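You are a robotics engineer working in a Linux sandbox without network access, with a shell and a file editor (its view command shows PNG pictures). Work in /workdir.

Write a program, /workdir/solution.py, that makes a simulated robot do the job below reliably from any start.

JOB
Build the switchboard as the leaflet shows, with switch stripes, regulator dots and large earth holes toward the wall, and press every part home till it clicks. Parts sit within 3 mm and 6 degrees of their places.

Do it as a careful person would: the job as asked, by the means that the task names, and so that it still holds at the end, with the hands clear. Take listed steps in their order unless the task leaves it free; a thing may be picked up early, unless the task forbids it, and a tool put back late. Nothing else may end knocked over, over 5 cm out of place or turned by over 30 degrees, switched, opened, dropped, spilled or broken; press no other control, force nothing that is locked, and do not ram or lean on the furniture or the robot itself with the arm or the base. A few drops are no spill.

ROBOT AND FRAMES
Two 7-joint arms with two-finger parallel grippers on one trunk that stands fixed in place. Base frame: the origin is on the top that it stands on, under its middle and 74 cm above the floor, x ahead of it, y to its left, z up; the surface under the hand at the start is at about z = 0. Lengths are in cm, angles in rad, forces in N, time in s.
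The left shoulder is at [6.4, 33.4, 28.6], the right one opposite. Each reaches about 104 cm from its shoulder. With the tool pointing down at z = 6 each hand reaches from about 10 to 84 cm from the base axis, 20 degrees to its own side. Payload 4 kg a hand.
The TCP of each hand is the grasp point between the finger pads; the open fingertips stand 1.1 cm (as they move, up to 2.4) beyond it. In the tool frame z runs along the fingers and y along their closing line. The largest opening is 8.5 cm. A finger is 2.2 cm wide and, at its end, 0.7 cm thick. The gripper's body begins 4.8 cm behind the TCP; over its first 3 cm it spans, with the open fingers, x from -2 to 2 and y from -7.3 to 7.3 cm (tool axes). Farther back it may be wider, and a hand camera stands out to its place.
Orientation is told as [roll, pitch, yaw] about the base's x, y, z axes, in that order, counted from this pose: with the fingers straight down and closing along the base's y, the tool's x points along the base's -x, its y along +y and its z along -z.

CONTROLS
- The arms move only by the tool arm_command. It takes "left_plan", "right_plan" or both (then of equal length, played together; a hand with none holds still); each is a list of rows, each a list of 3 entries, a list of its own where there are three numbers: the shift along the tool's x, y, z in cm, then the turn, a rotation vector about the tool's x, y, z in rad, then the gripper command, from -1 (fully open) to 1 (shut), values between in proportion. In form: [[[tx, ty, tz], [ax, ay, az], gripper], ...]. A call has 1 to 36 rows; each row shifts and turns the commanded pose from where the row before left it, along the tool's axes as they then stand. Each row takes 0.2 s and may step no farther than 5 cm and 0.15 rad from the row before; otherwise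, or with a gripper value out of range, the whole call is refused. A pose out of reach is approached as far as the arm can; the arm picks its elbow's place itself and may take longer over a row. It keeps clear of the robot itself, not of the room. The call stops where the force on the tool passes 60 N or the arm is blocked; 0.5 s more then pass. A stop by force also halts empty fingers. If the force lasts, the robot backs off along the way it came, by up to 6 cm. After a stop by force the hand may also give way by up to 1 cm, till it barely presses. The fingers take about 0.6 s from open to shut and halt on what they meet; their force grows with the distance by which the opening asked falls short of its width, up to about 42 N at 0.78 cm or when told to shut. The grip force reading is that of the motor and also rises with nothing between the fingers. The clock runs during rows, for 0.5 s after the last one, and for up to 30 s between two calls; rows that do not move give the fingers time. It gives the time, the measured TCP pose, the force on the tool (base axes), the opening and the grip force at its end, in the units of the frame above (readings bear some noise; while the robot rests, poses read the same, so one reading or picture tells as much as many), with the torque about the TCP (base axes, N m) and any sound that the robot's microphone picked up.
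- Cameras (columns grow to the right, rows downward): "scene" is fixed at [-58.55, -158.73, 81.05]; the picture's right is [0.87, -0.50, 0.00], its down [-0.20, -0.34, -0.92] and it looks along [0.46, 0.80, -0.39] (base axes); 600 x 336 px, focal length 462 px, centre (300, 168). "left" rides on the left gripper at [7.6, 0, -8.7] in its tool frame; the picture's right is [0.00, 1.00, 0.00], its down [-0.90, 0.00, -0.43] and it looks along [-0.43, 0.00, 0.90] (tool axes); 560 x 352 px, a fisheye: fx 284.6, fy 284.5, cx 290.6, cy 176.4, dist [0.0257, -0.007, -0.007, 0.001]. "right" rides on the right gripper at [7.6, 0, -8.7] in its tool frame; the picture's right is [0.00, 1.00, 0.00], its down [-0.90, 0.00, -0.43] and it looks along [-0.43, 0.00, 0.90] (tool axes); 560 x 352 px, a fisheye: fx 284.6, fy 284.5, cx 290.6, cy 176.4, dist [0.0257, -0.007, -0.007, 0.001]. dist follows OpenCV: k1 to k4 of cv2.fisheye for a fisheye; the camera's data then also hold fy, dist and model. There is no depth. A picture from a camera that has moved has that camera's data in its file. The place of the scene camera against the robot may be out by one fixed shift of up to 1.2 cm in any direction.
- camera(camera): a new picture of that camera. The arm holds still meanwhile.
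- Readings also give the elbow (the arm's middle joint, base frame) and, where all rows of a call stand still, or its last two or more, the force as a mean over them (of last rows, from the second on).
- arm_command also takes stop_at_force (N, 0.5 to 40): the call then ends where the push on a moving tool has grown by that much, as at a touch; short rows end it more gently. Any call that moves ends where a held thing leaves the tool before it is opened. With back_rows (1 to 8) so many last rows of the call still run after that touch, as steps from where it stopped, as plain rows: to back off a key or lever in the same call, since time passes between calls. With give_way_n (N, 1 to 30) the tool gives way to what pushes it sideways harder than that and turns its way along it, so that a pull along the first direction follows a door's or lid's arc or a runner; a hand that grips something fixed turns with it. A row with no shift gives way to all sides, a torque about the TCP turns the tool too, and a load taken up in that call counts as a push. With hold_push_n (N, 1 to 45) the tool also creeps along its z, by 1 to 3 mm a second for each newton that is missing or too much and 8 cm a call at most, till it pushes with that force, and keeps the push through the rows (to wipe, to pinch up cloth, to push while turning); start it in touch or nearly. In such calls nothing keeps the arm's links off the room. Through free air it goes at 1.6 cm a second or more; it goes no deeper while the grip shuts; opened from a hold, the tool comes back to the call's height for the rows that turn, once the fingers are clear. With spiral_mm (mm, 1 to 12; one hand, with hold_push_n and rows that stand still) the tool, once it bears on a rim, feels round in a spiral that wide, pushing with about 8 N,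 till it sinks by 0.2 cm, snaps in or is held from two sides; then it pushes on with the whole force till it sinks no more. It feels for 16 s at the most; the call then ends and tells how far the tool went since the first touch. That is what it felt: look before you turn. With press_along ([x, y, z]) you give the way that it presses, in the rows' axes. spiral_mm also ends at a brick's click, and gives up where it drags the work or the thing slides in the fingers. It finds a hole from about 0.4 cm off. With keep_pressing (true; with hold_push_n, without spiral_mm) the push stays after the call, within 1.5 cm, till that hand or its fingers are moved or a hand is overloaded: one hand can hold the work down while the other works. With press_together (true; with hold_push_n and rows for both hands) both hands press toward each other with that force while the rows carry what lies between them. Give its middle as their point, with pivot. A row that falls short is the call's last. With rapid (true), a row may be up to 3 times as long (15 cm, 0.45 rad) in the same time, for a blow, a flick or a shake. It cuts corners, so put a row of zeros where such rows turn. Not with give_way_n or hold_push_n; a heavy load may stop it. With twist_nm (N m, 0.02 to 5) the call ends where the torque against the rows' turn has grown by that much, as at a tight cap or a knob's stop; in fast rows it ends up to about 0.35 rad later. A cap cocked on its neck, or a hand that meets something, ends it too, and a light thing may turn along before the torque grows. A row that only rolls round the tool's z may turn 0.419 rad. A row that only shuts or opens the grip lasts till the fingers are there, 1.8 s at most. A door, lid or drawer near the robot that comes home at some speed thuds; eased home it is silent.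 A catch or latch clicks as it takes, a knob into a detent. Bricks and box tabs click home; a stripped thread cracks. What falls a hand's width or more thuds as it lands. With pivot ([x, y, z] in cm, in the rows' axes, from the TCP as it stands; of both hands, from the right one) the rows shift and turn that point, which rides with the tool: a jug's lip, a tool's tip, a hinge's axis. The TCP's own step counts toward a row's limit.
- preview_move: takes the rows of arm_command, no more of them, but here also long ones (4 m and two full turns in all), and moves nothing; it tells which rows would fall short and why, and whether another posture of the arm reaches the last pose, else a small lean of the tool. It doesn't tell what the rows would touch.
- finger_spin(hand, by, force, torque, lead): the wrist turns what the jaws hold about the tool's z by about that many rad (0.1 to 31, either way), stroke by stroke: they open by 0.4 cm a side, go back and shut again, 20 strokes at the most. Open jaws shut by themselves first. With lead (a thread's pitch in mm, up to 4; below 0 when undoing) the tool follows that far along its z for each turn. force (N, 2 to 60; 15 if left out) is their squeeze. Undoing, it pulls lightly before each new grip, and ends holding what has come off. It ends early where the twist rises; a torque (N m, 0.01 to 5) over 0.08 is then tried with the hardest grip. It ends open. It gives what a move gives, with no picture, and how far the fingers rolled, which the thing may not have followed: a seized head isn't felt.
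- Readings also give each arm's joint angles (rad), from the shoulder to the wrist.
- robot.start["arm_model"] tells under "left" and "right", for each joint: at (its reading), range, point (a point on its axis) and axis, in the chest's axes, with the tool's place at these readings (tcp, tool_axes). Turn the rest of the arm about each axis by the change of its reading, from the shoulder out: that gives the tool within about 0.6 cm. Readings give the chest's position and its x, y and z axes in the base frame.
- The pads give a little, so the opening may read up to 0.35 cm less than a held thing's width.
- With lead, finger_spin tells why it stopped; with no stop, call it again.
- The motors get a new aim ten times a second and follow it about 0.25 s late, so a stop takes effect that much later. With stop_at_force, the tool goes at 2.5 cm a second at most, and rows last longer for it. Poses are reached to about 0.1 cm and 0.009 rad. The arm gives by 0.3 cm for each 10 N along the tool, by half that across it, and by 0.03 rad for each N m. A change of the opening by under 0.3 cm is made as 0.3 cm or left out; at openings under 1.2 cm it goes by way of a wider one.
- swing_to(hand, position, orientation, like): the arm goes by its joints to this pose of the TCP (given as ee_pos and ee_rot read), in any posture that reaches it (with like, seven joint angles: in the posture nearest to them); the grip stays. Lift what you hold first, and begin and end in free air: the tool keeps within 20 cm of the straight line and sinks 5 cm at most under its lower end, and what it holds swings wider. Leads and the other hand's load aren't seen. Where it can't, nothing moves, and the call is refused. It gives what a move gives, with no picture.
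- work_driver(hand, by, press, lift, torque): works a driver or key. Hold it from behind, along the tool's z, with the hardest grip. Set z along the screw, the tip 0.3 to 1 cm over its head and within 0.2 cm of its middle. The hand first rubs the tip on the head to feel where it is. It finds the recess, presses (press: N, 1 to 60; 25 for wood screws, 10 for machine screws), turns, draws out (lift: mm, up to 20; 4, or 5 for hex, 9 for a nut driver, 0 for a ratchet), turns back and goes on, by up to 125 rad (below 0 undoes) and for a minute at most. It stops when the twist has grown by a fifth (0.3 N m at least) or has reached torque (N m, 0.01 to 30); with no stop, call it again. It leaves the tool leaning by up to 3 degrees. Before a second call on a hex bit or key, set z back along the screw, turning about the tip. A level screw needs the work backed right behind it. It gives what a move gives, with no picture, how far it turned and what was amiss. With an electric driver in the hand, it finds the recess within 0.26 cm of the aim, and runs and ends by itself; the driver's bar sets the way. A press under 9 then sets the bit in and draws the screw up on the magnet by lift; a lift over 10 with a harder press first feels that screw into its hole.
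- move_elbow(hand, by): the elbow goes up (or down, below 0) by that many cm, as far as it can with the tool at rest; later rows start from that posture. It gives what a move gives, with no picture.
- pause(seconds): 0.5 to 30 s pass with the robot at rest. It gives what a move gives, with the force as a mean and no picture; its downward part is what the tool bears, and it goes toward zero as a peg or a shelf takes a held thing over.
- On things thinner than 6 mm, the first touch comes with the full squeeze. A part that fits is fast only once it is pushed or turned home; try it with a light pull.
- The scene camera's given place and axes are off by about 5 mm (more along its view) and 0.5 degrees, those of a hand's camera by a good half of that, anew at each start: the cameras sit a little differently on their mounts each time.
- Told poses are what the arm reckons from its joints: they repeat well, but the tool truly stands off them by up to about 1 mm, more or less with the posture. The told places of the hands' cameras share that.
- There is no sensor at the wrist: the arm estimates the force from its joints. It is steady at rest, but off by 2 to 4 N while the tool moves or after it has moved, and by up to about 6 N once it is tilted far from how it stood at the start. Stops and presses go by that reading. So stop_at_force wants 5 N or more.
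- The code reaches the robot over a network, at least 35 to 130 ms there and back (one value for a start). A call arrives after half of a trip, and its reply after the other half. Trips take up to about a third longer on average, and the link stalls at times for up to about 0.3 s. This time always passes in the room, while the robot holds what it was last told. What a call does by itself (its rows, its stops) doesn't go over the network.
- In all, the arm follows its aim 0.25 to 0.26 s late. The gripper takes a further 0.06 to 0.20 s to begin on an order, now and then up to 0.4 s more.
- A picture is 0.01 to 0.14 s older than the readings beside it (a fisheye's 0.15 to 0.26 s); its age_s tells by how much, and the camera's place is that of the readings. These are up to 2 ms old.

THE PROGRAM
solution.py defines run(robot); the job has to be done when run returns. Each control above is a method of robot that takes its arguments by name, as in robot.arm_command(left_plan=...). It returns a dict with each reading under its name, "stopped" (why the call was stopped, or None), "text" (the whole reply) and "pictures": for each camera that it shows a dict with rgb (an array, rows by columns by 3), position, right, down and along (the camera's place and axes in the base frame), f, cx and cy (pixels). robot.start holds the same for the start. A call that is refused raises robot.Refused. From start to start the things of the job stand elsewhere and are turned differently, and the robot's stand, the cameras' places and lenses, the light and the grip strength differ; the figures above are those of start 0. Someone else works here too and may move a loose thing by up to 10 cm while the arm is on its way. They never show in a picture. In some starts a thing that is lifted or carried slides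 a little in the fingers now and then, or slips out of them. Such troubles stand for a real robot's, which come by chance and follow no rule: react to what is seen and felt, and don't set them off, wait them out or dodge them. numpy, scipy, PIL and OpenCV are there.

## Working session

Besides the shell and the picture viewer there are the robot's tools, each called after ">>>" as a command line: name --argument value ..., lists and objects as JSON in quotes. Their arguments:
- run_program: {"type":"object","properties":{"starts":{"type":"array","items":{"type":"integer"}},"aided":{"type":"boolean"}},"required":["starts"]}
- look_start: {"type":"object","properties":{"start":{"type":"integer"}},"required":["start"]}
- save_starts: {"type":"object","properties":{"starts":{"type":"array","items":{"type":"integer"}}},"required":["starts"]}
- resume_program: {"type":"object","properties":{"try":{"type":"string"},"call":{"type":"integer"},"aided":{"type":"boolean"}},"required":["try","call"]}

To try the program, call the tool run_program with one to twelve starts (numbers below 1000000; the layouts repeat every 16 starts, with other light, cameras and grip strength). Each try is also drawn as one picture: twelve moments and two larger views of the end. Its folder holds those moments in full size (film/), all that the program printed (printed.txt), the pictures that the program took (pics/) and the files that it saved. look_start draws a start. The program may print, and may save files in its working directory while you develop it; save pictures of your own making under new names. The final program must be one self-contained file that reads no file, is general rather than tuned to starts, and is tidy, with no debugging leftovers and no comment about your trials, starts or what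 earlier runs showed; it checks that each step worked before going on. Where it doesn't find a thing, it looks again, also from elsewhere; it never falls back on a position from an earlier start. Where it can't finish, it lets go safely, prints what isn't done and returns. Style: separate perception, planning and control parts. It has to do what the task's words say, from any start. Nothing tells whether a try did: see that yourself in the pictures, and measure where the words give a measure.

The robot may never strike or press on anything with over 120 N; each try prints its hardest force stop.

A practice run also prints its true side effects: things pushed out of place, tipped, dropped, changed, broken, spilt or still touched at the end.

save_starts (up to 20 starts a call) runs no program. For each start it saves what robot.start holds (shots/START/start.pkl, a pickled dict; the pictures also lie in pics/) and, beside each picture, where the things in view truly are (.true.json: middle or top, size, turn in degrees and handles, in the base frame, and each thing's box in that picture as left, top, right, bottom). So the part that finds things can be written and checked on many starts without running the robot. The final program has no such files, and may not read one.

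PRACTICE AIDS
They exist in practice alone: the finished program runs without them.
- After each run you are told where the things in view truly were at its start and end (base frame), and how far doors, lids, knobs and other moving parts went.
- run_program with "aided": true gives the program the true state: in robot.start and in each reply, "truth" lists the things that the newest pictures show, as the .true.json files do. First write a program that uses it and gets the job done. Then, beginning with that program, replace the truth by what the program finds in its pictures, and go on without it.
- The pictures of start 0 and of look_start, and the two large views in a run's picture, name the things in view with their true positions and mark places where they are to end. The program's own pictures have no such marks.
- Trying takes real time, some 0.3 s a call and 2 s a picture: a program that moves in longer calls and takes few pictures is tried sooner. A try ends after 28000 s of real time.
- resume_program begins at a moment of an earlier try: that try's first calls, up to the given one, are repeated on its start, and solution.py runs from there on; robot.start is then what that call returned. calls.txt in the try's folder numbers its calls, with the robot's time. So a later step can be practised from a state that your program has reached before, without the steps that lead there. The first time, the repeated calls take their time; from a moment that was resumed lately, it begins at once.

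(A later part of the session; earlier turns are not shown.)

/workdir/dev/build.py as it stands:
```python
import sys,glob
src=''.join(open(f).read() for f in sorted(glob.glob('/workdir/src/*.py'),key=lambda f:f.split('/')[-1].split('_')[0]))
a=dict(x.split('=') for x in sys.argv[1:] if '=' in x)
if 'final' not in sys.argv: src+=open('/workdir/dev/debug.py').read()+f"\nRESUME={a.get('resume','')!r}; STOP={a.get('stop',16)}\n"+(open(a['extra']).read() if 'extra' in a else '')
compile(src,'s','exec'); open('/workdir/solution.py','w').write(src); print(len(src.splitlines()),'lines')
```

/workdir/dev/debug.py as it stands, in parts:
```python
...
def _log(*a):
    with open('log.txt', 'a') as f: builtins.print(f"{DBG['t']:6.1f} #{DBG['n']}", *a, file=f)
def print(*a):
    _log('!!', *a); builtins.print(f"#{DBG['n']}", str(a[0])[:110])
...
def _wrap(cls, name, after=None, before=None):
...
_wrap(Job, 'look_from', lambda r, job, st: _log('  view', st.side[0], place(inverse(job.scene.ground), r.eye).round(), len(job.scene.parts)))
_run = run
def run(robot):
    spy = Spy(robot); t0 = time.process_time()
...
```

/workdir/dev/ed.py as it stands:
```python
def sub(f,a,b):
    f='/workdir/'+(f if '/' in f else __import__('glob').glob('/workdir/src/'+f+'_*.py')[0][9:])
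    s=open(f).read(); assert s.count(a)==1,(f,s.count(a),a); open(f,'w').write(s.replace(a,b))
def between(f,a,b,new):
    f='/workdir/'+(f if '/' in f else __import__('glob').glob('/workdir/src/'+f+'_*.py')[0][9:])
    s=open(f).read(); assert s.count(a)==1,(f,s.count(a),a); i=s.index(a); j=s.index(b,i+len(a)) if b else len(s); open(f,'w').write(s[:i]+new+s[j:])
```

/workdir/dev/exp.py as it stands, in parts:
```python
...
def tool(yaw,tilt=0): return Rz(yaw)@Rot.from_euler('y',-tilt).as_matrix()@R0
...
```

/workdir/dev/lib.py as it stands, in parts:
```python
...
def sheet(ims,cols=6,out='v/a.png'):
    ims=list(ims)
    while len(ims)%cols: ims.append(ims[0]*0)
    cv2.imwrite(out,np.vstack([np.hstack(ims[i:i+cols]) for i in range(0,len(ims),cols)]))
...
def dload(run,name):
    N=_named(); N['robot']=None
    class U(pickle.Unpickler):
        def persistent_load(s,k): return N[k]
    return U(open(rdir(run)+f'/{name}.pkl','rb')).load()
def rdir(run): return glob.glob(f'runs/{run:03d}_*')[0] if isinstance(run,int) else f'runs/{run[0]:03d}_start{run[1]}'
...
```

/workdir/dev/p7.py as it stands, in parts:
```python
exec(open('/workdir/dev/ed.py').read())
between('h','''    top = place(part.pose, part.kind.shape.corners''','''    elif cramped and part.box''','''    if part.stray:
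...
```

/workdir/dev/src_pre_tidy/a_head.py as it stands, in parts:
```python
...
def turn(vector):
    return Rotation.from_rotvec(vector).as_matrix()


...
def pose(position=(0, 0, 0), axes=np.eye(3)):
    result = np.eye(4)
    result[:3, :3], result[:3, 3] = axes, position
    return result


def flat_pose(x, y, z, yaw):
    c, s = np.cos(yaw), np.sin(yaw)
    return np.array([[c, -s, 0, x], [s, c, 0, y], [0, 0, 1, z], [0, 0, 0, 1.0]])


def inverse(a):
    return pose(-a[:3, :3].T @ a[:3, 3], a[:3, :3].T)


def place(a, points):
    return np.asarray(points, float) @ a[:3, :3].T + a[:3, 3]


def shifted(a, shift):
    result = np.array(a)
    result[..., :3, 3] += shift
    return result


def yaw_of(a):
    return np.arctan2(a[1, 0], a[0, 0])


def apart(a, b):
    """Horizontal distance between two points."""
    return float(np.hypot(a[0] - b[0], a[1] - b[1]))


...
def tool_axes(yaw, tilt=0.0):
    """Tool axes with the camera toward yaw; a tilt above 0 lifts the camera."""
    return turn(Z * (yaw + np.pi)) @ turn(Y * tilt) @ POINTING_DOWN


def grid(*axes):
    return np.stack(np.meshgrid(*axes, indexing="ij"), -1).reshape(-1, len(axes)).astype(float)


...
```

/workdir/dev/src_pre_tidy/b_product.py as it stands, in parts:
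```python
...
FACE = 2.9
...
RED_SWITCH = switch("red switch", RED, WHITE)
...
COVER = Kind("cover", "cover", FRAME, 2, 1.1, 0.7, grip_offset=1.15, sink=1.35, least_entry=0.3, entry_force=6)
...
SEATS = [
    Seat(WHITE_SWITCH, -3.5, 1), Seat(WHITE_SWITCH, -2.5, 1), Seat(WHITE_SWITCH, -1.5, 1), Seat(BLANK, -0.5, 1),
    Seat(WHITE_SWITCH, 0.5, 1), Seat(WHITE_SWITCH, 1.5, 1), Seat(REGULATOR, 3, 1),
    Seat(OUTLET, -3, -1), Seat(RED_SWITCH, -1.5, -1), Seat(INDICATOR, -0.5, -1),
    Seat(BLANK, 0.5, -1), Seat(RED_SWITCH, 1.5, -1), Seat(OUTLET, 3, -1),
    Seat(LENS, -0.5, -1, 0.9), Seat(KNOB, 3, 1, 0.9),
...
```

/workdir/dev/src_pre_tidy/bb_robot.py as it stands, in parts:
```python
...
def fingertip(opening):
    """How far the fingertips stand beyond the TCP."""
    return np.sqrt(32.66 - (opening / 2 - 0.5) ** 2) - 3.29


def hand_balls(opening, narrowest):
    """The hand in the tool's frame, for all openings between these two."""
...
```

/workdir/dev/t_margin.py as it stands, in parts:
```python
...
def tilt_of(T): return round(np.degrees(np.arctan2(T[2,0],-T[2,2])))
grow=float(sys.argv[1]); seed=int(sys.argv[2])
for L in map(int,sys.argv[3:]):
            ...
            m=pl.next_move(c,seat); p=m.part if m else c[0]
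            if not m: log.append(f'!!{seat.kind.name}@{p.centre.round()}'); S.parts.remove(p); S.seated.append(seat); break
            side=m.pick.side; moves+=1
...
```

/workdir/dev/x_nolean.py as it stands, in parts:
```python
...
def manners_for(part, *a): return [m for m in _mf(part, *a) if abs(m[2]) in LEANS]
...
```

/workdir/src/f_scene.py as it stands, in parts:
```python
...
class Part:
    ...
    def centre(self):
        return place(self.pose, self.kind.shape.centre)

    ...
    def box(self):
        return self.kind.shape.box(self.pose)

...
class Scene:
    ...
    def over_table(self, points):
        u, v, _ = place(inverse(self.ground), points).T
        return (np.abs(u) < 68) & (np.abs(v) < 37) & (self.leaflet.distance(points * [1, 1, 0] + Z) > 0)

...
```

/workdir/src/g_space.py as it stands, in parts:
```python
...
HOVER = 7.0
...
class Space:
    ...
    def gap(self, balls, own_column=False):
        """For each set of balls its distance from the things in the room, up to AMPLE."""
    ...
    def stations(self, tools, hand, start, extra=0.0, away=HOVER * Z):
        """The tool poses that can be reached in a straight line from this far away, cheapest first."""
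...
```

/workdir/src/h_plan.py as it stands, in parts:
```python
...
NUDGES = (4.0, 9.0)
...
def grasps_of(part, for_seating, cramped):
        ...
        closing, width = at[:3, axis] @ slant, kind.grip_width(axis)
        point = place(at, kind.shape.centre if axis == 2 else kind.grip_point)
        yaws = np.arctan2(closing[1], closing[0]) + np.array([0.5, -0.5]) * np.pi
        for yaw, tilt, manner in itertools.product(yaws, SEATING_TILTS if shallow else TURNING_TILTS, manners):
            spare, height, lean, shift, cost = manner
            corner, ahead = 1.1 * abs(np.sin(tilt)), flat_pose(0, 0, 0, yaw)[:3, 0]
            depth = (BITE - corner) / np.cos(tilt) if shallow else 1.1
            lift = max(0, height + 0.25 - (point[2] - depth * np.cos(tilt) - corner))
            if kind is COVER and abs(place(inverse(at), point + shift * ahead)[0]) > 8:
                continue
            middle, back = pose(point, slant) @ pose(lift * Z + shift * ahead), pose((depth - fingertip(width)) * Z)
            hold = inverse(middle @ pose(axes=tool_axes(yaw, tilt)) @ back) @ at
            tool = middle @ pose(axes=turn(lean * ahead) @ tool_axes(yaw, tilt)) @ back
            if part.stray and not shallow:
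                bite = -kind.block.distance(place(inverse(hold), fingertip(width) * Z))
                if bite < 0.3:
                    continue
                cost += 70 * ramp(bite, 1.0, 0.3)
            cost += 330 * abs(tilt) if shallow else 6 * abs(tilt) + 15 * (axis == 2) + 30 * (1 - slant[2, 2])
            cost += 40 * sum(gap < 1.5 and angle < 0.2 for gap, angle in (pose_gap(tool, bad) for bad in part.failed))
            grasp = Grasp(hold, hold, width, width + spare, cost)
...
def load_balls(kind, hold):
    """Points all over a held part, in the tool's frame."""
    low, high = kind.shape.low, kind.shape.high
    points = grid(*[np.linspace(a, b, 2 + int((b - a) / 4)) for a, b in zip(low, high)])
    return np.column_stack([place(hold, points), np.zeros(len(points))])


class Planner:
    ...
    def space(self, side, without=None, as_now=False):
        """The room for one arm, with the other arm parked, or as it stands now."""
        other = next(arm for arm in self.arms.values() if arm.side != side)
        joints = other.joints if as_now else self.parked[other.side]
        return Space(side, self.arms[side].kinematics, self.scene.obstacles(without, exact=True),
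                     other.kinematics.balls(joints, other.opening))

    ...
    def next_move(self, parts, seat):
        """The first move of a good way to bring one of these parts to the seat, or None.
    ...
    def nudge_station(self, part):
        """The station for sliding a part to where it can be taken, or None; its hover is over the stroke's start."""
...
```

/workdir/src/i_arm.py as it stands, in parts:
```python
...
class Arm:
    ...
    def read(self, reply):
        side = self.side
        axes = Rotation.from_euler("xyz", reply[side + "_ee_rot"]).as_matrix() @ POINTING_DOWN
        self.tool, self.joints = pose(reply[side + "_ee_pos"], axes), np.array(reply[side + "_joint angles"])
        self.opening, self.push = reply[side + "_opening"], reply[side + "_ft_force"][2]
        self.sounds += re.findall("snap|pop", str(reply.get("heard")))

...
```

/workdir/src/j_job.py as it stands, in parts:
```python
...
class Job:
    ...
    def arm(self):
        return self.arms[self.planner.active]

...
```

```bash
cd /workdir; python - <<'E'
exec(open('/workdir/dev/ed.py').read())
sub('h','''            if kind is COVER and abs(place(inverse(at), point + shift * ahead)[0]) > 8:
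                continue
''','''            if kind is COVER and abs(place(inverse(at), point + shift * ahead)[0]) > 8:
                continue
            if lean and axis == 2:  # a leaning finger finds no hold on a module's face
                continue
''')
E
cat > dev/x_nudge.py <<'E'
_wrap(Planner, 'nudge_station', lambda r, pl, p: _log('nudge', p.centre, r and (r.side, r.cost, (r.tool - r.hover)[:3, 3], r.tool[:3, 2])))
E
cat dev/x_nudge.py >> dev/debug.py.tmp; rm dev/debug.py.tmp; python - <<'E'
s=open('/workdir/dev/debug.py').read()
s=s.replace("_run = run\n",open('/workdir/dev/x_nudge.py').read()+"_run = run\n"); open('/workdir/dev/debug.py','w').write(s)
E
python dev/build.py stop=12 resume=/workdir/runs/038_start101/s0621.pkl
```

```text
2831 lines
```

>>> resume_program --try "038_start101" --call 621

```text
start 101: the program ran to its end; ended at 1249 s after 113 calls; force stops 0; side effects: none; picture: runs/039_start101/film.png
truly, at the start (base frame, cm): white switch module middle [46.2, 51.2, 1.1], turned 72.0 degrees; white switch module middle [57.2, 40.9, 1.1], turned -11.0 degrees; white switch module middle [75.0, 45.2, 1.1], turned 159.0 degrees; grey blank module middle [66.9, 65.5, 1.1], turned 104.0 degrees; white switch module middle [65.2, 31.4, 1.1], turned 80.0 degrees; white switch module middle [64.4, 55.4, 1.1], turned 153.0 degrees; regulator module middle [36.3, 41.0, 2.0], turned 154.0 degrees; outlet module middle [24.8, 34.5, 1.5], turned 154.0 degrees; red switch module middle [62.1, 46.2, 1.1], turned -51.0 degrees; indicator module middle [89.7, 42.9, 1.1], turned -9.0 degrees; grey blank module middle [83.9, 37.3, 1.1], turned 140.0 degrees; red switch module middle [87.2, 25.3, 1.1], turned 167.0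 degrees; outlet module middle [-0.1, 14.7, 1.5], turned 118.0 degrees; regulator grip middle [56.1, 50.5, 0.8], turned 170.0 degrees; orange lens middle [64.4, 39.7, 0.7], turned -42.0 degrees; switchboard cover middle [22.1, 5.0, 2.0], turned -127.0 degrees
truly, at the end (base frame, cm): white switch module middle [54.3, 27.7, 4.9], turned -135.0 degrees; white switch module middle [52.7, 26.1, 4.9], turned -135.0 degrees; white switch module middle [46.2, 19.6, 4.9], turned -135.0 degrees; grey blank module middle [49.5, 22.9, 4.7], turned 45.0 degrees; white switch module middle [51.1, 24.5, 4.9], turned -135.0 degrees; white switch module middle [47.8, 21.2, 4.9], turned -135.0 degrees; regulator module middle [43.7, 17.2, 5.2], turned -135.0 degrees; outlet module middle [48.2, 32.3, 4.7], turned -135.0 degrees; red switch module middle [45.8, 29.8, 4.9], turned -135.0 degrees; indicator module middle [44.2, 28.2, 5.0], turned -135.0 degrees; grey blank module middle [42.5, 26.5, 4.7], turned 45.0 degrees; red switch module middle [90.7, 20.4, 1.5], turned -27.0 degrees; outlet module middle [-0.1, 14.7, 1.5], turned 118.0 degrees; regulator grip middle [56.1, 50.5, 0.8], turned 170.0 degrees; orange lens middle [64.4, 39.7, 0.7], turned -42.0 degrees; switchboard cover middle [22.1, 5.0, 2.0], turned -127.0 degrees
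#633 Trying again, since no hand could take a red switch.
#644 Trying again, since the red switch slipped out of the fingers.
#659 Trying again, since the left hand is caught.
#661 Trying again, since the red switch slipped out of the fingers.
#699 Trying again, since no hand could take a red switch.
#706 Trying again, since no hand could take a red switch.
#713 Trying again, since no hand could take a red switch.
#720 Trying again, since no hand could take a red switch.
#727 Trying again, since no hand could take a red switch.
```

```bash
cd /workdir; d=$(ls -d runs/039*); cut -c1-200 $d/log.txt | head -50; python dev/build.py final
```

```text
   0.0 #621 === seat 11 red switch
1036.3 #627   view l [-31.  18.  23.] 5
1039.7 #630   view l [-32.  20.  22.] 5
1054.7 #633   view l [-25.  13.  31.] 5
1054.7 #633   STRAY red switch 2 views at [89.85 24.69  1.07]: (array([89.83, 24.69,  1.11]), 'tilt', 84, np.float64(3.49), '')
1054.7 #633 !! Trying again, since no hand could take a red switch.
1058.5 #634 === seat 11 red switch
1075.3 #639 take l red switch at [89.83 24.69  1.11] up 0.10 tilt 20 w 3.4/4.4 cost 169 doubt 0.0 -> [67.27 50.93] 20 
1082.1 #643   ~ arm_command {'stopped': 'stopped in row 2 (left hand): the held thing left the tool; the commanded pose is now the measured one'}
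1082.9 #644 !! Trying again, since the red switch slipped out of the fingers.
1083.7 #645 === seat 11 red switch
1092.6 #649   view l [-31.  19.  23.] 5
1100.9 #654 take l red switch at [89.38 25.22  1.07] up 0.07 tilt 45 w 4.5/5.5 cost 155 doubt 13.1 -> [66.42 50.7 ] 45 
1107.5 #658   ~ arm_command {'stopped': 'stopped in row 2 (left hand): the held thing left the tool; the commanded pose is now the measured one'}
1108.1 #659   ~ arm_command {'stopped': 'stopped in row 1 (left hand): the held thing left the tool; the commanded pose is now the measured one'}
1108.1 #659 !! Trying again, since the left hand is caught.
1112.0 #661 !! Trying again, since the red switch slipped out of the fingers.
1112.8 #662 === seat 11 red switch
1118.6 #666   view l [-26.  -2.  25.] 4
1124.5 #669   view l [-30.   5.  25.] 4
1131.3 #672   view l [-40.   1.  25.] 4
1138.2 #675   view l [-35.  -9.  25.] 4
1138.2 #675   STRAY red switch 4 views at [67.25 49.18  2.  ]: None
1148.1 #678   view l [-1. -7. 28.] 4
1154.0 #681   view l [-8. -3. 28.] 4
1160.8 #684   view l [-3.  7. 28.] 4
1167.7 #687   view l [ 6.  2. 28.] 4
1167.7 #687   STRAY red switch 4 views at [45.94 24.85  5.2 ]: None
1177.5 #690   view l [38.  0. 36.] 4
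1181.8 #693   view l [38. -0. 36.] 4
1187.9 #696   view l [-25.  12.  36.] 5
1192.4 #699   view l [-29.  22.  27.] 5
1192.4 #699 !! Trying again, since no hand could take a red switch.
1193.8 #700 === seat 11 red switch
1197.6 #703   view l [-25.  12.  36.] 5
1197.6 #703 nudge [90.6  20.48  1.53] None
1203.7 #706   view l [-29.  22.  27.] 5
1203.7 #706 !! Trying again, since no hand could take a red switch.
1205.2 #707 === seat 11 red switch
1209.0 #710   view l [-25.  12.  36.] 5
1209.0 #710 nudge [90.62 20.5   1.53] None
1215.1 #713   view l [-29.  22.  27.] 5
1215.1 #713 !! Trying again, since no hand could take a red switch.
1216.6 #714 === seat 11 red switch
1220.3 #717   view l [-25.  12.  36.] 5
1220.3 #717 nudge [90.62 20.51  1.53] None
1226.7 #720   view l [-29.  22.  27.] 5
1226.7 #720 !! Trying again, since no hand could take a red switch.
1228.2 #721 === seat 11 red switch
1231.9 #724   view l [-25.  12.  36.] 5
2716 lines
```

```bash
cd /workdir; ls runs/039_start101/*.pkl | xargs -n1 basename | tr '\n' ' '; cat > /tmp/t9.py <<'E'
exec(open('/workdir/dev/lib.py').read())
def desc(job,p):
    m=job.planner.next_move([p],SEATS[11]); T=m.pick.tool; g=m.grasp
    tip=fingertip(g.width)
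    print(' cost',round(m.cost),round(g.cost),'w',g.width,'tilt',np.degrees(np.arctan2(T[2,0],-T[2,2])).round(),'lean',np.degrees(np.arcsin(T[2,1])).round(),'away',(m.pick.hover-T)[:3,3])
    for s in (1,-1): print('   tip corners in part frame',place(inverse(p.pose)@T,[[-1.1,s*g.width/2,tip],[1.1,s*g.width/2,tip]]).round(2).tolist(),'z',place(T,[[-1.1,s*g.width/2,tip],[1.1,s*g.width/2,tip]])[:,2])
    print('   joints',m.pick.joints)
for r,ns in (((39,101),(636,637,638,649,651,652,653)),((38,101),(612,613,614,630,633,647,649,663,666))):
  fs=sorted(glob.glob(rdir(r)+'/[st]0*.pkl'),key=lambda f:f[-8:])
  for n in ns:
    if not os.path.exists(rdir(r)+f'/p{n:04d}.pkl'): continue
    d=dload(r,f'p{n:04d}'); T=d['tool']
    print(r,n,'tool tilt',np.degrees(np.arctan2(T[2,0],-T[2,2])).round(),'lean',np.degrees(np.arcsin(T[2,1])).round(),T[:3,3],d['opening'])
job,n,i=dload((39,101),'s0634'); p=[p for p in job.scene.parts if p.kind is RED_SWITCH][0]; desc(job,p)
job,n,i=dload((38,101),'s0609'); p=[p for p in job.scene.parts if p.kind is RED_SWITCH][0]; desc(job,p)
job,n,i=dload((35,85),'s0649'); p=[p for p in job.scene.parts if p.kind is RED_SWITCH][0]; desc(job,p)
print(RED_SWITCH.shape.low,RED_SWITCH.shape.high,RED_SWITCH.grip_point,FACE)
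E
python /tmp/t9.py; sed -n 96,137p src/b_product.py
```

```text
p0627.pkl p0630.pkl p0633.pkl p0638.pkl p0649.pkl p0653.pkl p0666.pkl p0669.pkl p0672.pkl p0675.pkl p0678.pkl p0681.pkl p0684.pkl p0687.pkl p0690.pkl p0693.pkl p0696.pkl p0699.pkl p0703.pkl p0706.pkl p0710.pkl p0713.pkl p0717.pkl p0720.pkl p0724.pkl p0727.pkl p0731.pkl p0734.pkl s0621.pkl s0634.pkl s0645.pkl s0662.pkl s0700.pkl s0707.pkl s0714.pkl s0721.pkl s0728.pkl t0633.pkl t0644.pkl t0659.pkl t0661.pkl t0699.pkl t0706.pkl t0713.pkl t0720.pkl t0727.pkl (39, 101) 638 tool tilt 20.0 lean 5.0 [88.68 25.37 10.11] 4.4
(39, 101) 649 tool tilt 45.0 lean 0.0 [81.48 32.8  11.77] 8.52
(39, 101) 653 tool tilt 35.0 lean -16.0 [89.12 24.92 10.53] 5.52
(38, 101) 614 tool tilt -28.0 lean -11.0 [87.57 25.53 10.45] 5.52
(38, 101) 630 tool tilt 45.0 lean 0.0 [80.31 32.89 11.77] 8.48
(38, 101) 647 tool tilt 45.0 lean -0.0 [81.95 32.26 11.74] 8.52
(38, 101) 663 tool tilt 45.0 lean -0.0 [79.56 32.76 11.75] 8.52
 cost 176 62 w 3.38555 tilt 20.0 lean 6.0 away [-0.12  0.68  6.97]
   tip corners in part frame [[-0.48, 1.26, 3.39], [0.28, -0.81, 3.39]] z [0.8  1.55]
   tip corners in part frame [[-0.48, 1.26, -0.0], [0.28, -0.81, -0.0]] z [0.47 1.22]
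   joints [ 0.2   1.34  0.95  0.3  -0.96  1.27 -0.15]
 cost 181 53 w 4.5 tilt -28.0 lean -11.0 away [0. 0. 7.]
   tip corners in part frame [[0.41, -2.11, 3.99], [-0.46, -1.91, 1.98]] z [1.64 0.63]
   tip corners in part frame [[1.3, 2.3, 4.05], [0.43, 2.5, 2.04]] z [2.54 1.53]
   joints [ 0.25  1.24  0.95  0.73  1.8  -1.14  0.63]
 cost 170 53 w 4.5 tilt -28.0 lean -11.0 away [0. 0. 7.]
   tip corners in part frame [[0.43, -2.11, 3.99], [-0.44, -1.91, 1.98]] z [1.64 0.63]
   tip corners in part frame [[1.32, 2.3, 4.06], [0.45, 2.5, 2.05]] z [2.54 1.53]
   joints [ 0.24  1.24  0.95  0.72  1.8  -1.15  0.63]
[-1.1  -2.25  0.  ] [1.1  2.25 3.39] [0.   0.   2.47] 2.9
    name: str
    family: str
    shape: Shape
    symmetry: int           # turns about z that look alike; 0 for a round part
    grip_height: float      # where the pads hold it
    press_height: float     # where the fingertips press it
    press_opening: float = 0.0
    grip_offset: float = 0.0
    socket: float = 0.0     # the width of the hole in a cap's foot
    sink: float = 2.0       # its way down from the first touch to home
    least_entry: float = 0.55
    entry_force: float = 20.0

    def __post_init__(self):
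        self.grip_point = np.array([self.grip_offset, 0, self.grip_height])
        self.block = Box.between(pose(), self.shape.low, np.minimum(self.shape.high, [np.inf, np.inf, FACE]))
        downs = [-Z, X, -X] + [Y, -Y] * (self.symmetry > 0) + [Z]
        if self.press_opening:   # upside down, it leans on its stud and an edge
            downs += [Z + 0.6 * side for side in [Y, -Y] + [X, -X] * (self.family == "wide")]
        self.rests = [self.shape.resting(down) for down in downs]

    def grip_width(self, axis):
        return COVER_BAR if self.family == "cover" else float(self.shape.high[axis] - self.shape.low[axis])

    def lookalikes(self):
        """The turns of the part's frame that leave its outline as it is."""
        quarters = range(0, 4, {"narrow": 2, "wide": 1}.get(self.family, 4))
        return [flat_pose(0, 0, 0, quarter * np.pi / 2) for quarter in quarters]

    def alike(self):
        """The turns of the part's frame that leave the part as it is."""
        return [flat_pose(0, 0, 0, yaw) for yaw in np.linspace(0, 2 * np.pi, self.symmetry or 12, endpoint=False)]


FACE = 2.9
COVER_BAR = 2.8


def module(width, plate, marks=(), *extras):
    body = [oblong(width - 0.55, 3.75, 0), oblong(width - 0.25, 4.0, 0.3), oblong(width - 0.25, 4.0, 2.05)]
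    return Shape((DARK, body, ()), (plate, [oblong(width, 4.5, 2.05), oblong(width - 0.1, 4.38, FACE)], marks), *extras)
```

View /workdir/runs/039_start101/film.png

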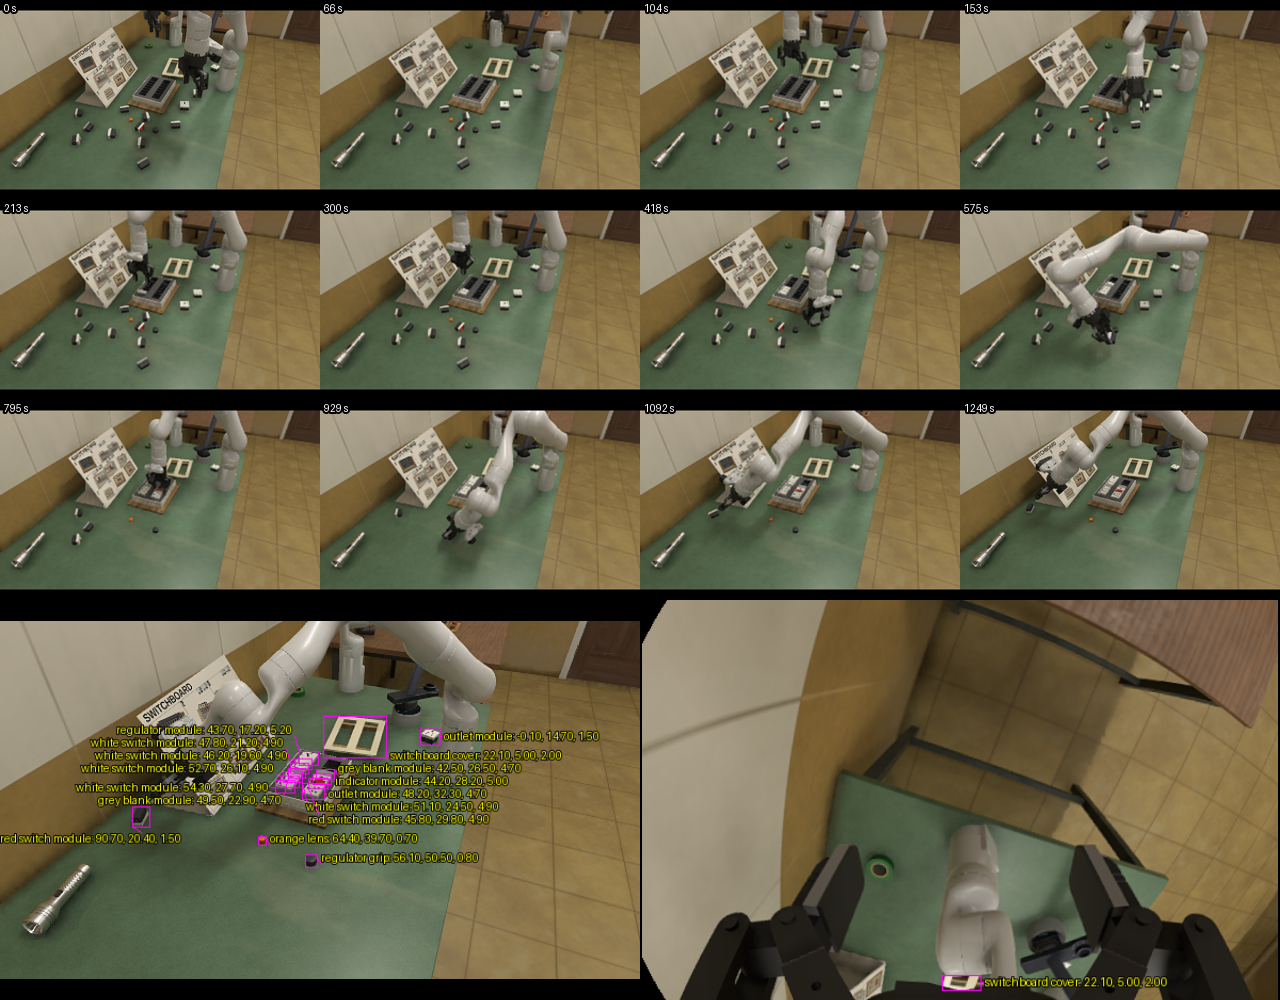

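```bash
cd /workdir; sed -n 614,621p runs/038_start101/calls.txt; cat > solution.py <<'E'
import numpy as np
from scipy.spatial.transform import Rotation
def run(robot):
    def show(tag, r):
        print(tag, r['t'], np.round(r['left_ee_pos'],2), 'open', r['left_opening'], 'grip', r['left_finger_force'], 'F', r['left_ft_force'], np.round(r['left_joint angles'],2), r.get('stopped'))
    r = robot.start; show('start', r)
    R = Rotation.from_euler('xyz', r['left_ee_rot']).as_matrix() @ np.diag([-1.,1,-1])
    robot.camera(camera='left')
    for step in (0.4, 0.6, 1, 2, 3):
        n = int(np.ceil(step / 0.3))
        r = robot.arm_command(left_plan=[[(R.T @ [0,0,step/n]).tolist(), [0,0,0], 1]] * n); show(step, r)
        robot.camera(camera='left')
E
```

```text
614 1012.9 s camera
615 1015.4 s arm_command
616 1018.7 s arm_command
617 1019.6 s arm_command
618 1020.4 s arm_command
619 1021.6 s arm_command
620 1022.4 s arm_command
621 1023.1 s arm_command
```

>>> resume_program --try "038_start101" --call 618

```text
start 101: the program ran to its end; ended at 1029 s after 11 calls; force stops 0; side effects: none; picture: runs/040_start101/film.png
truly, at the start (base frame, cm): white switch module middle [46.2, 51.2, 1.1], turned 72.0 degrees; white switch module middle [57.2, 40.9, 1.1], turned -11.0 degrees; white switch module middle [75.0, 45.2, 1.1], turned 159.0 degrees; grey blank module middle [66.9, 65.5, 1.1], turned 104.0 degrees; white switch module middle [65.2, 31.4, 1.1], turned 80.0 degrees; white switch module middle [64.4, 55.4, 1.1], turned 153.0 degrees; regulator module middle [36.3, 41.0, 2.0], turned 154.0 degrees; outlet module middle [24.8, 34.5, 1.5], turned 154.0 degrees; red switch module middle [62.1, 46.2, 1.1], turned -51.0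 degrees; indicator module middle [89.7, 42.9, 1.1], turned -9.0 degrees; grey blank module middle [83.9, 37.3, 1.1], turned 140.0 degrees; red switch module middle [87.2, 25.3, 1.1], turned 167.0 degrees; outlet module middle [-0.1, 14.7, 1.5], turned 118.0 degrees; regulator grip middle [56.1, 50.5, 0.8], turned 170.0 degrees; orange lens middle [64.4, 39.7, 0.7], turned -42.0 degrees; switchboard cover middle [22.1, 5.0, 2.0], turned -127.0 degrees
truly, at the end (base frame, cm): white switch module middle [54.3, 27.7, 4.9], turned -135.0 degrees; white switch module middle [52.7, 26.1, 4.9], turned -135.0 degrees; white switch module middle [46.2, 19.6, 4.9], turned -135.0 degrees; grey blank module middle [49.5, 22.9, 4.7], turned 45.0 degrees; white switch module middle [51.1, 24.5, 4.9], turned -135.0 degrees; white switch module middle [47.8, 21.2, 4.9], turned -135.0 degrees; regulator module middle [43.7, 17.2, 5.2], turned -135.0 degrees; outlet module middle [48.2, 32.3, 4.7], turned -135.0 degrees; red switch module middle [45.8, 29.8, 4.9], turned -135.0 degrees; indicator module middle [44.2, 28.2, 5.0], turned -135.0 degrees; grey blank module middle [42.5, 26.5, 4.7], turned 45.0 degrees; red switch module middle [86.9, 24.6, 1.1], turned 169.0 degrees; outlet module middle [-0.1, 14.7, 1.5], turned 118.0 degrees; regulator grip middle [56.1, 50.5, 0.8], turned 170.0 degrees; orange lens middle [64.4, 39.7, 0.7], turned -42.0 degrees; switchboard cover middle [22.1, 5.0, 2.0], turned -127.0 degrees
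start 1020.4 [87.59 25.45  3.47] open 4.68 grip 44.9 F [-0.7, 0.8, -0.1] [ 0.24  1.32  0.89  0.76  1.77 -1.05  0.7 ] None
0.4 1021.4 [87.56 25.48  3.92] open 4.68 grip 45.5 F [1.0, -0.9, -1.2] [ 0.24  1.32  0.9   0.76  1.77 -1.05  0.7 ] None
0.6 1022.5 [87.55 25.46  4.46] open 4.68 grip 44.9 F [1.9, -2.7, -0.9] [ 0.24  1.31  0.9   0.76  1.78 -1.06  0.7 ] None
1 1024.2 [87.54 25.49  5.5 ] open 2.44 grip 2.9 F [-0.1, 0.4, -0.9] [ 0.24  1.3   0.9   0.75  1.79 -1.07  0.68] stopped in row 4 (left hand): the held thing left the tool; the commanded pose is now the measured one
2 1026.2 [87.5  25.52  7.55] open 0.0 grip 38.4 F [-0.6, -1.1, -1.8] [ 0.24  1.27  0.91  0.75  1.8  -1.1   0.66] None
3 1028.8 [87.55 25.49 10.55] open 0.0 grip 37.8 F [1.1, -3.3, -1.6] [ 0.24  1.24  0.93  0.72  1.83 -1.14  0.62] None
```

```bash
cd /workdir; python dev/build.py final; ls runs/040*/pics | tail -14; python - <<'E'
exec(open('/workdir/dev/lib.py').read())
fs=sorted(glob.glob('runs/040*/pics/*left.png'))[-6:]
sheet([cv2.resize(cv2.imread(f)[130:330,170:410],None,fx=2,fy=2,interpolation=cv2.INTER_CUBIC) for f in fs],3)
E
```

```text
2716 lines
670_left.json
670_left.png
672_left.json
672_left.png
674_left.json
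674_left.png
676_left.json
676_left.png
678_left.json
678_left.png
680_left.json
680_left.png
```

View /workdir/v/a.png

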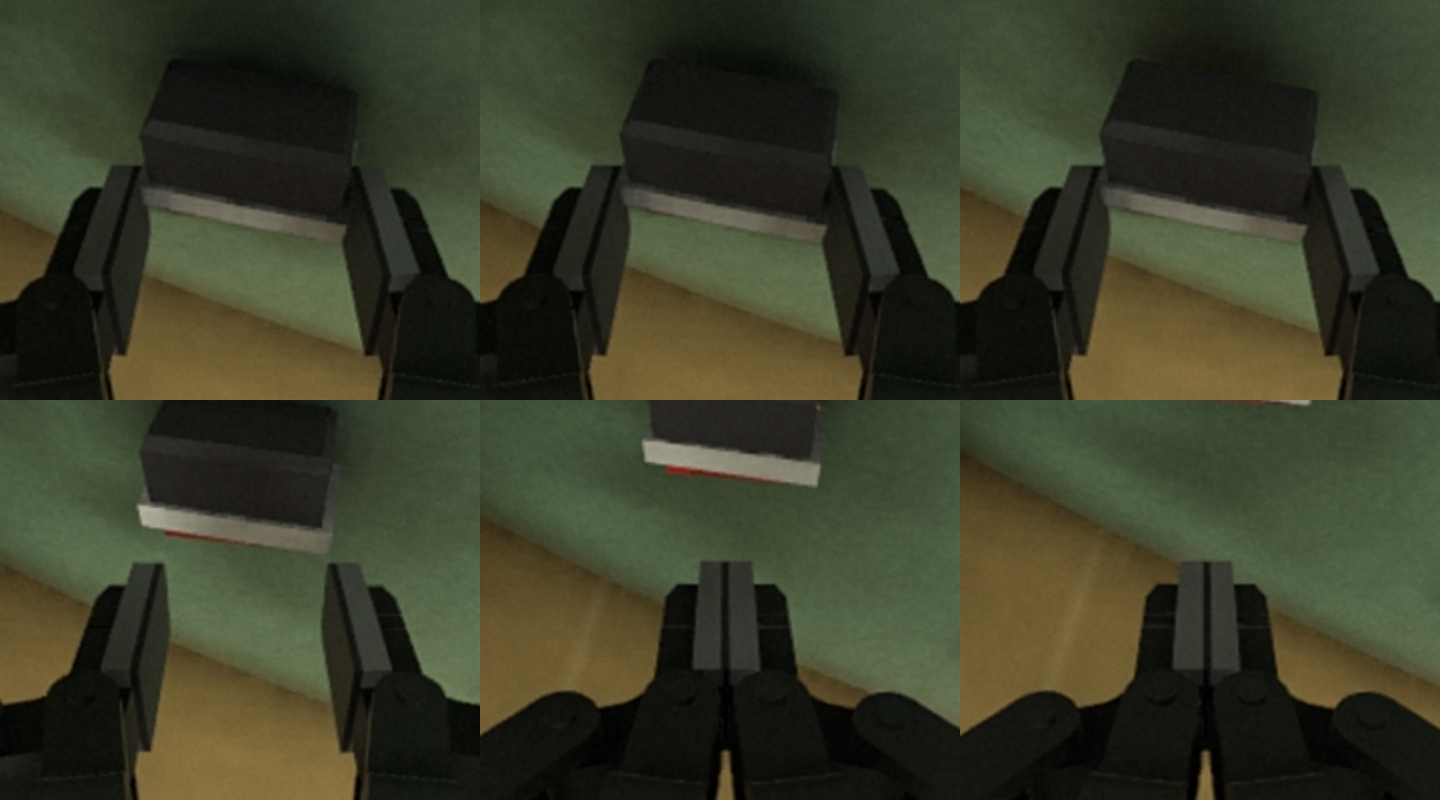

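```bash
cd /workdir; python - <<'E'
import re,glob,collections
after=collections.Counter()
for f in sorted(glob.glob('runs/0[123]*_start*/log.txt')):
    if int(f[5:8])<19: continue
    L=open(f).read().split('\n'); seq=[]
    for l in L:
        m=re.search(r'#(\d+) take (\w) (.*?) at .* up (\S+) tilt (\S+) w (\S+)/(\S+) cost',l)
        if m: seq.append(['.',int(m[1]),m[5]])
        h=re.search(r'hold fit (\S+) d \[(.*?)\] rot \[(.*?)\]',l)
        if h and seq and seq[-1][0]=='.':
            d=sum(float(x)**2 for x in h[2].split())**.5; r=sum(float(x)**2 for x in h[3].split())**.5
            if d>.33 or r>5: seq[-1][0]='s'
        if 'slipped' in l and seq: seq[-1][0]='X' if int(re.search(r'#(\d+)',l)[1])-seq[-1][1]<=7 else 'x'
        if ('did not get' in l or 'fingers met' in l) and seq: seq[-1][0]='m'
    s=''.join(a[0] for a in seq)
    if len(s)>20 and 'x' in s.lower(): print(f[5:-8].ljust(14),s,[a[2] for a in seq if a[0] in 'Xx'])
E
grep -n "hold fit" runs/038_start101/log.txt | sed 's/.*hold fit//' | cut -c1-50 | paste - - - | head -12
```

```text
019_start28    .......sm.X..........s....s..... ['-28']
019_start30    .........X...X......s........... ['0', '-28']
019_start31    .....X.................s........... ['0']
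019_start32    ....s...s.....................X. ['0']
019_start37    .s....x............s.X......m... ['45', '-28']
019_start38    ....X..........s..X.s.............. ['-28', '10']
021_start41    ..s..m......X..............s........... ['-28']
021_start42    ...s...X.....s..X..s.............s..... ['-42', '-28']
021_start43    ..m.s..............s.....s..X........X. ['-28', '0']
021_start46    s.......X..s........m...s.s......mXmmmmmmm ['-35', '-28']
021_start48    ......X....xs..X.....X...X..s ['20', '0', '0', '0', '0']
021_start49    ........s.........Xm............s... ['0']
022_start52    .....X........s....x.......... ['0', '-35']
022_start56    ....Xm.........s....s...X.s...... ['-28', '-28']
022_start58    .......X......X...s...s.s....... ['45', '-10']
022_start59    ....s...........s.......sX...... ['0']
035_start79    ......X.....sx.X.....s.......... ['-42', '10', '0']
035_start83    s..........s....s.s...s.X....... ['-28']
038_start101   .....s..s..............XXXX......X. ['-28', '28', '28', '20', '0']
038_start88    ...Xs...sX........................ ['0', '0']
038_start91    ....m......X....s...............X. ['0', '0']
038_start94    ......X....X.......s............ ['-35', '35']
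038_start96    ......m...s...........X........... ['-28']
 0.84 d [-0.06 -0.04  0.01] rot [-0.2 -0.   0.1] 	 0.79 d [-0.   -0.07  0.1 ] rot [-0.   0.7 -0. ] 	 0.84 d [-0.03  0.05  0.03] rot [-0.  -0.3  0.2] 
 0.83 d [-0.02 -0.05  0.06] rot [-0.1  1.1  0. ] 	 0.77 d [-0.03  0.01 -0.01] rot [-0.1 -0.   0.2] 	 0.75 d [ 0.01 -0.06  0.5 ] rot [-0.1  0.5  0. ] 
 0.58 d [-0.09 -0.05 -0.1 ] rot [ 0.  -0.6 -0.1] 	 0.56 d [-0.01 -0.06 -0.04] rot [-0.  -0.5 -0. ] 	 0.30 d [-0.42  0.05  0.27] rot [-0.1  0.   0.1] 
 0.85 d [-0.   -0.08  0.15] rot [-0.1  0.7  0. ] 	 0.74 d [0.02 0.04 0.12] rot [ 0.  -0.2 -0.1] 	 0.80 d [ 0.15 -0.03 -0.03] rot [-0.   4.5 -0. ] 
 0.82 d [-0.  -0.1  0.2] rot [-0.   0.8 -0. ] 	 0.75 d [ 0.01 -0.08  0.1 ] rot [-0.1  0.4  0.1] 	 0.74 d [ 0.01 -0.04  0.02] rot [-0.1  0.1  0.1] 
 0.79 d [-0.   -0.02  0.05] rot [ 0.1  0.3 -0.1] 	 0.82 d [-0.    0.02  0.03] rot [-0.  -0.1  0. ] 	 0.76 d [-0.   -0.06  0.06] rot [-0.   0.3 -0. ] 
 0.74 d [ 0.12  0.   -0.05] rot [-0.  -0.8  0. ] 	 0.75 d [-0.01 -0.08  0.08] rot [-0.  -0.1 -0. ] 	 0.46 d [ 0.01 -0.02  0.02] rot [-0. -0.  0.] 
 0.89 d [0.   0.02 0.01] rot [-0.   1.4  0.1] 	 0.68 d [-0.01  0.04 -0.01] rot [-0.  -0.8  0.1] 	 0.58 d [-0.02 -0.14  0.02] rot [-0.1 -0.3 -0.1] 
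 0.76 d [-0.01 -0.03  0.03] rot [-0.1  1.   0. ] 	 0.57 d [-0.02  0.07 -0.18] rot [0.1 0.  0. ] 	 0.74 d [0.   0.01 0.12] rot [ 0.1  0.2 -0.1] 
 0.35 d [0.   0.   0.04] rot [ 0. -0.  0.] 	 0.49 d [ 0.   -0.03  0.01] rot [ 0.  0. -0.] 	 0.76 d [-0.   -0.05  0.08] rot [-0.1 -0.4  0. ] 
```

```bash
cd /workdir; python - <<'E'
s=open('dev/t_margin.py').read()
s=s.replace("grow=float(sys.argv[1])","_mf=manners_for\ndef manners_for(*a): return [m for m in _mf(*a) if not m[2]]\ngrow=float(sys.argv[1])")
s=s.replace("            if not m: log.append(f'!!","""            if not m and (st:=pl.nudge_station(p)):
                w=(st.tool-st.hover)[:3,3]*[1,1,0]; n=np.linalg.norm(w); p.pose=shifted(p.pose,w/n*(4 if n<7 else 9)); log.append(f'nudge {p.kind.name}@{p.centre[:2].round()} {w[:2].round()} {st.cost:.0f}'); continue
            if not m: log.append(f'!!""")
open('dev/t_nolean.py','w').write(s)
E
export OMP_NUM_THREADS=1; A="0 1 2 3 4 5 6 7 8 9 10 11 12 13 14 15"; (timeout 570 sh -c "python dev/t_nolean.py 0.2 2 $A" > /tmp/a.txt 2>&1 & timeout 570 sh -c "python dev/t_nolean.py 0.9 3 $A" > /tmp/b.txt 2>&1; wait); cat /tmp/a.txt /tmp/b.txt | grep -E '@|TROUBLE|LOOP|Error' | cut -c1-300
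```

```text
5 31 14 s nudge red switch@[91. 27.] [5. 1.] 80
10 33 26 s r white switch@[ 58. -46.] t-10 l0>S(58/74) | r regulator@[ 42. -23.] t-10 l0>S(58/79) | r lens@[ 38. -55.] t-42 l0>T(49/112) | r regulator grip@[ 54. -56.] t-10 l0>S(58/71) | l cover@[ 15. -20.] t-10 l0>S(58/108)
13 30 15 s r white switch@[ 31. -28.] t-28 l0>T(73/152) | r red switch@[10.  0.] t-42 l0>T(32/108)
5 31 16 s nudge red switch@[91. 26.] [5. 1.] 84
10 32 24 s r white switch@[ 58. -46.] t-10 l0>S(58/74) | r regulator@[ 42. -22.] t-10 l0>S(58/79) | r regulator grip@[ 54. -56.] t10 l0>S(58/71) | l cover@[ 15. -20.] t-10 l0>S(58/108)
11 31 27 s l red switch@[  8. -17.] t-10 l0>S(58/100)
```

```bash
cd /workdir; cat > /tmp/t10.py <<'E'
exec(open('/workdir/dev/lib.py').read())
_mf=manners_for
def manners_for(*a): return [m for m in _mf(*a) if not m[2]]
def offers(job,part,tl=(0.1,0.4,0.7),runs=(2.0,3.2)):
    self=job.planner; G=inverse(job.scene.ground)
    starts={side: arm.joints for side, arm in self.arms.items()}
    hand, corners, around = hand_balls(0, 0), part.box.corners(), self.space(self.active, part)
    headings = yaw_of(self.scene.board) + np.arange(12) * np.pi / 6
    yaws, tilts, rolls = grid(headings, tl, np.arange(4) * np.pi / 2).T
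    tips = np.array([pose((0.9+.25*(tilt>.8)) * Z, tool_axes(yaw, tilt) @ turn(Z * roll)) @ pose(-fingertip(0) * Z) for yaw, tilt, roll in zip(yaws, tilts, rolls)])
    for heading, length in grid(headings, NUDGES):
        way = flat_pose(0, 0, 0, heading)[:3, 0]
        there = replace(part, pose=shifted(part.pose, length * way), failed=[])
        gaps = around.gap(load_balls(part.kind, part.pose) + np.linspace(0, length, 5)[:, None, None] * [*way, 0])
        free = gaps.min() > min(gaps[0], 1) - 0.5 and self.scene.over_table(there.centre)
        picks = free and self.picks(there, False, True, starts, None)
        rear = part.centre * [1, 1, 0] + ((corners - part.centre) @ way).min() * way; out=[]
        for side, run_up in itertools.product(['left'] if picks else [], runs):
            firsts, stroke = shifted(tips, rear - run_up * way), (run_up - 1 + length) * way
            extra = np.full(len(tips), np.inf)
            for first in self.space(side).stations(firsts, hand, starts[side], 20 * tilts): extra[first.index] = first.cost
            out+=[(round(s.cost),run_up,float(tilts[s.index]),round(np.degrees(rolls[s.index])),round(float(s.tool[:3,2]@way),1)) for s in self.space(side, part).stations(shifted(firsts, stroke), hand, starts[side], extra, HOVER * Z - stroke)]
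        if picks: print(' ',(G[:3,:3]@way*length)[:2].round(1),'reach',round(apart(there.centre,self.arms['left'].kinematics.shoulder)),'picks',len(picks),round(picks[0][1].cost),'offers',len(out),sorted(out)[:2])
job,n,i=dload((38,101),'s0609'); p=[p for p in job.scene.parts if p.kind is RED_SWITCH][0]; print(place(inverse(job.scene.ground),p.centre)); offers(job,p)
job,n,i=dload((39,101),'s0707'); p=[p for p in job.scene.parts if p.kind is RED_SWITCH][0]; print(place(inverse(job.scene.ground),p.centre),p.stray); offers(job,p,(0.1,0.4,0.7,.95),(2,3.2,4.5))
E
python /tmp/t10.py
```

```text
[-29.87  29.04   1.07]
  [-2.   3.5] reach 86 picks 14 46 offers 6 [(31, 3.2, 0.7, 270, 0.6), (35, 2.0, 0.7, 270, 0.6)]
  [-4.4  7.8] reach 90 picks 15 55 offers 0 []
  [-3.4  2. ] reach 85 picks 84 26 offers 4 [(34, 2.0, 0.7, 270, 0.3), (42, 3.2, 0.7, 270, 0.3)]
  [-7.7  4.6] reach 90 picks 80 24 offers 0 []
  [-4.  0.] reach 84 picks 116 24 offers 0 []
  [-9.   0.1] reach 88 picks 96 24 offers 1 [(67, 2.0, 0.7, 90, -0.0)]
  [-3.5 -2. ] reach 82 picks 134 25 offers 0 []
  [-7.8 -4.4] reach 84 picks 128 23 offers 0 []
  [-2.  -3.4] reach 80 picks 113 26 offers 0 []
  [-4.6 -7.7] reach 79 picks 160 23 offers 0 []
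  [-0. -4.] reach 79 picks 4 102 offers 0 []
  [-0.1 -9. ] reach 75 picks 176 27 offers 0 []Traceback (most recent call last):
  File "/tmp/t10.py", line 25, in <module>
    job,n,i=dload((39,101),'s0707'); p=[p for p in job.scene.parts if p.kind is RED_SWITCH][0]; print(place(inverse(job.scene.ground),p.centre),p.stray); offers(job,p,(0.1,0.4,0.7,.95),(2,3.2,4.5))
                                       ~~~~~~~~~~~~~~~~~~~~~~~~~~~~~~~~~~~~~~~~~~~~~~~~~~~~^^^
IndexError: list index out of range
```

```bash
cd /workdir; sed -i "s/offers(job,p)\$/offers(job,p,(0.1,0.4,0.7,.95),(2,3.2,4.5))/; s/job,n,i=dload((39,101),'s0707'); p=/job=dload((39,101),'t0699'); job.scene.parts=dload((39,101),'p0699')['parts']; p=/" /tmp/t10.py; python /tmp/t10.py
```

```text
[-29.87  29.04   1.07]
  [-2.   3.5] reach 86 picks 14 46 offers 15 [(29, 4.5, 0.7, 270, 0.6), (30, 4.5, 0.95, 270, 0.7)]
  [-4.4  7.8] reach 90 picks 15 55 offers 6 [(31, 4.5, 0.95, 270, 0.7), (33, 3.2, 0.95, 270, 0.7)]
  [-3.4  2. ] reach 85 picks 84 26 offers 8 [(34, 2, 0.7, 270, 0.3), (35, 2, 0.95, 270, 0.4)]
  [-7.7  4.6] reach 90 picks 80 24 offers 4 [(36, 2, 0.95, 270, 0.4), (38, 3.2, 0.95, 270, 0.4)]
  [-4.  0.] reach 84 picks 116 24 offers 2 [(45, 2, 0.95, 270, -0.0), (48, 2, 0.95, 90, -0.0)]
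  [-9.   0.1] reach 88 picks 96 24 offers 3 [(45, 2, 0.95, 270, -0.0), (48, 2, 0.95, 90, -0.0)]
  [-3.5 -2. ] reach 82 picks 134 25 offers 0 []
  [-7.8 -4.4] reach 84 picks 128 23 offers 0 []
  [-2.  -3.4] reach 80 picks 113 26 offers 0 []
  [-4.6 -7.7] reach 79 picks 160 23 offers 0 []
  [-0. -4.] reach 79 picks 4 102 offers 0 []
  [-0.1 -9. ] reach 75 picks 176 27 offers 0 []
[-28.86  34.76   1.54] False
  [-3.4  2. ] reach 89 picks 62 25 offers 0 []
  [-4.  0.] reach 88 picks 95 24 offers 0 []
  [-9.   0.1] reach 91 picks 64 22 offers 0 []
  [-3.5 -2. ] reach 86 picks 116 24 offers 0 []
  [-7.8 -4.4] reach 87 picks 96 21 offers 0 []
  [-2.  -3.4] reach 84 picks 36 47 offers 0 []
  [-4.6 -7.7] reach 82 picks 142 21 offers 0 []
```

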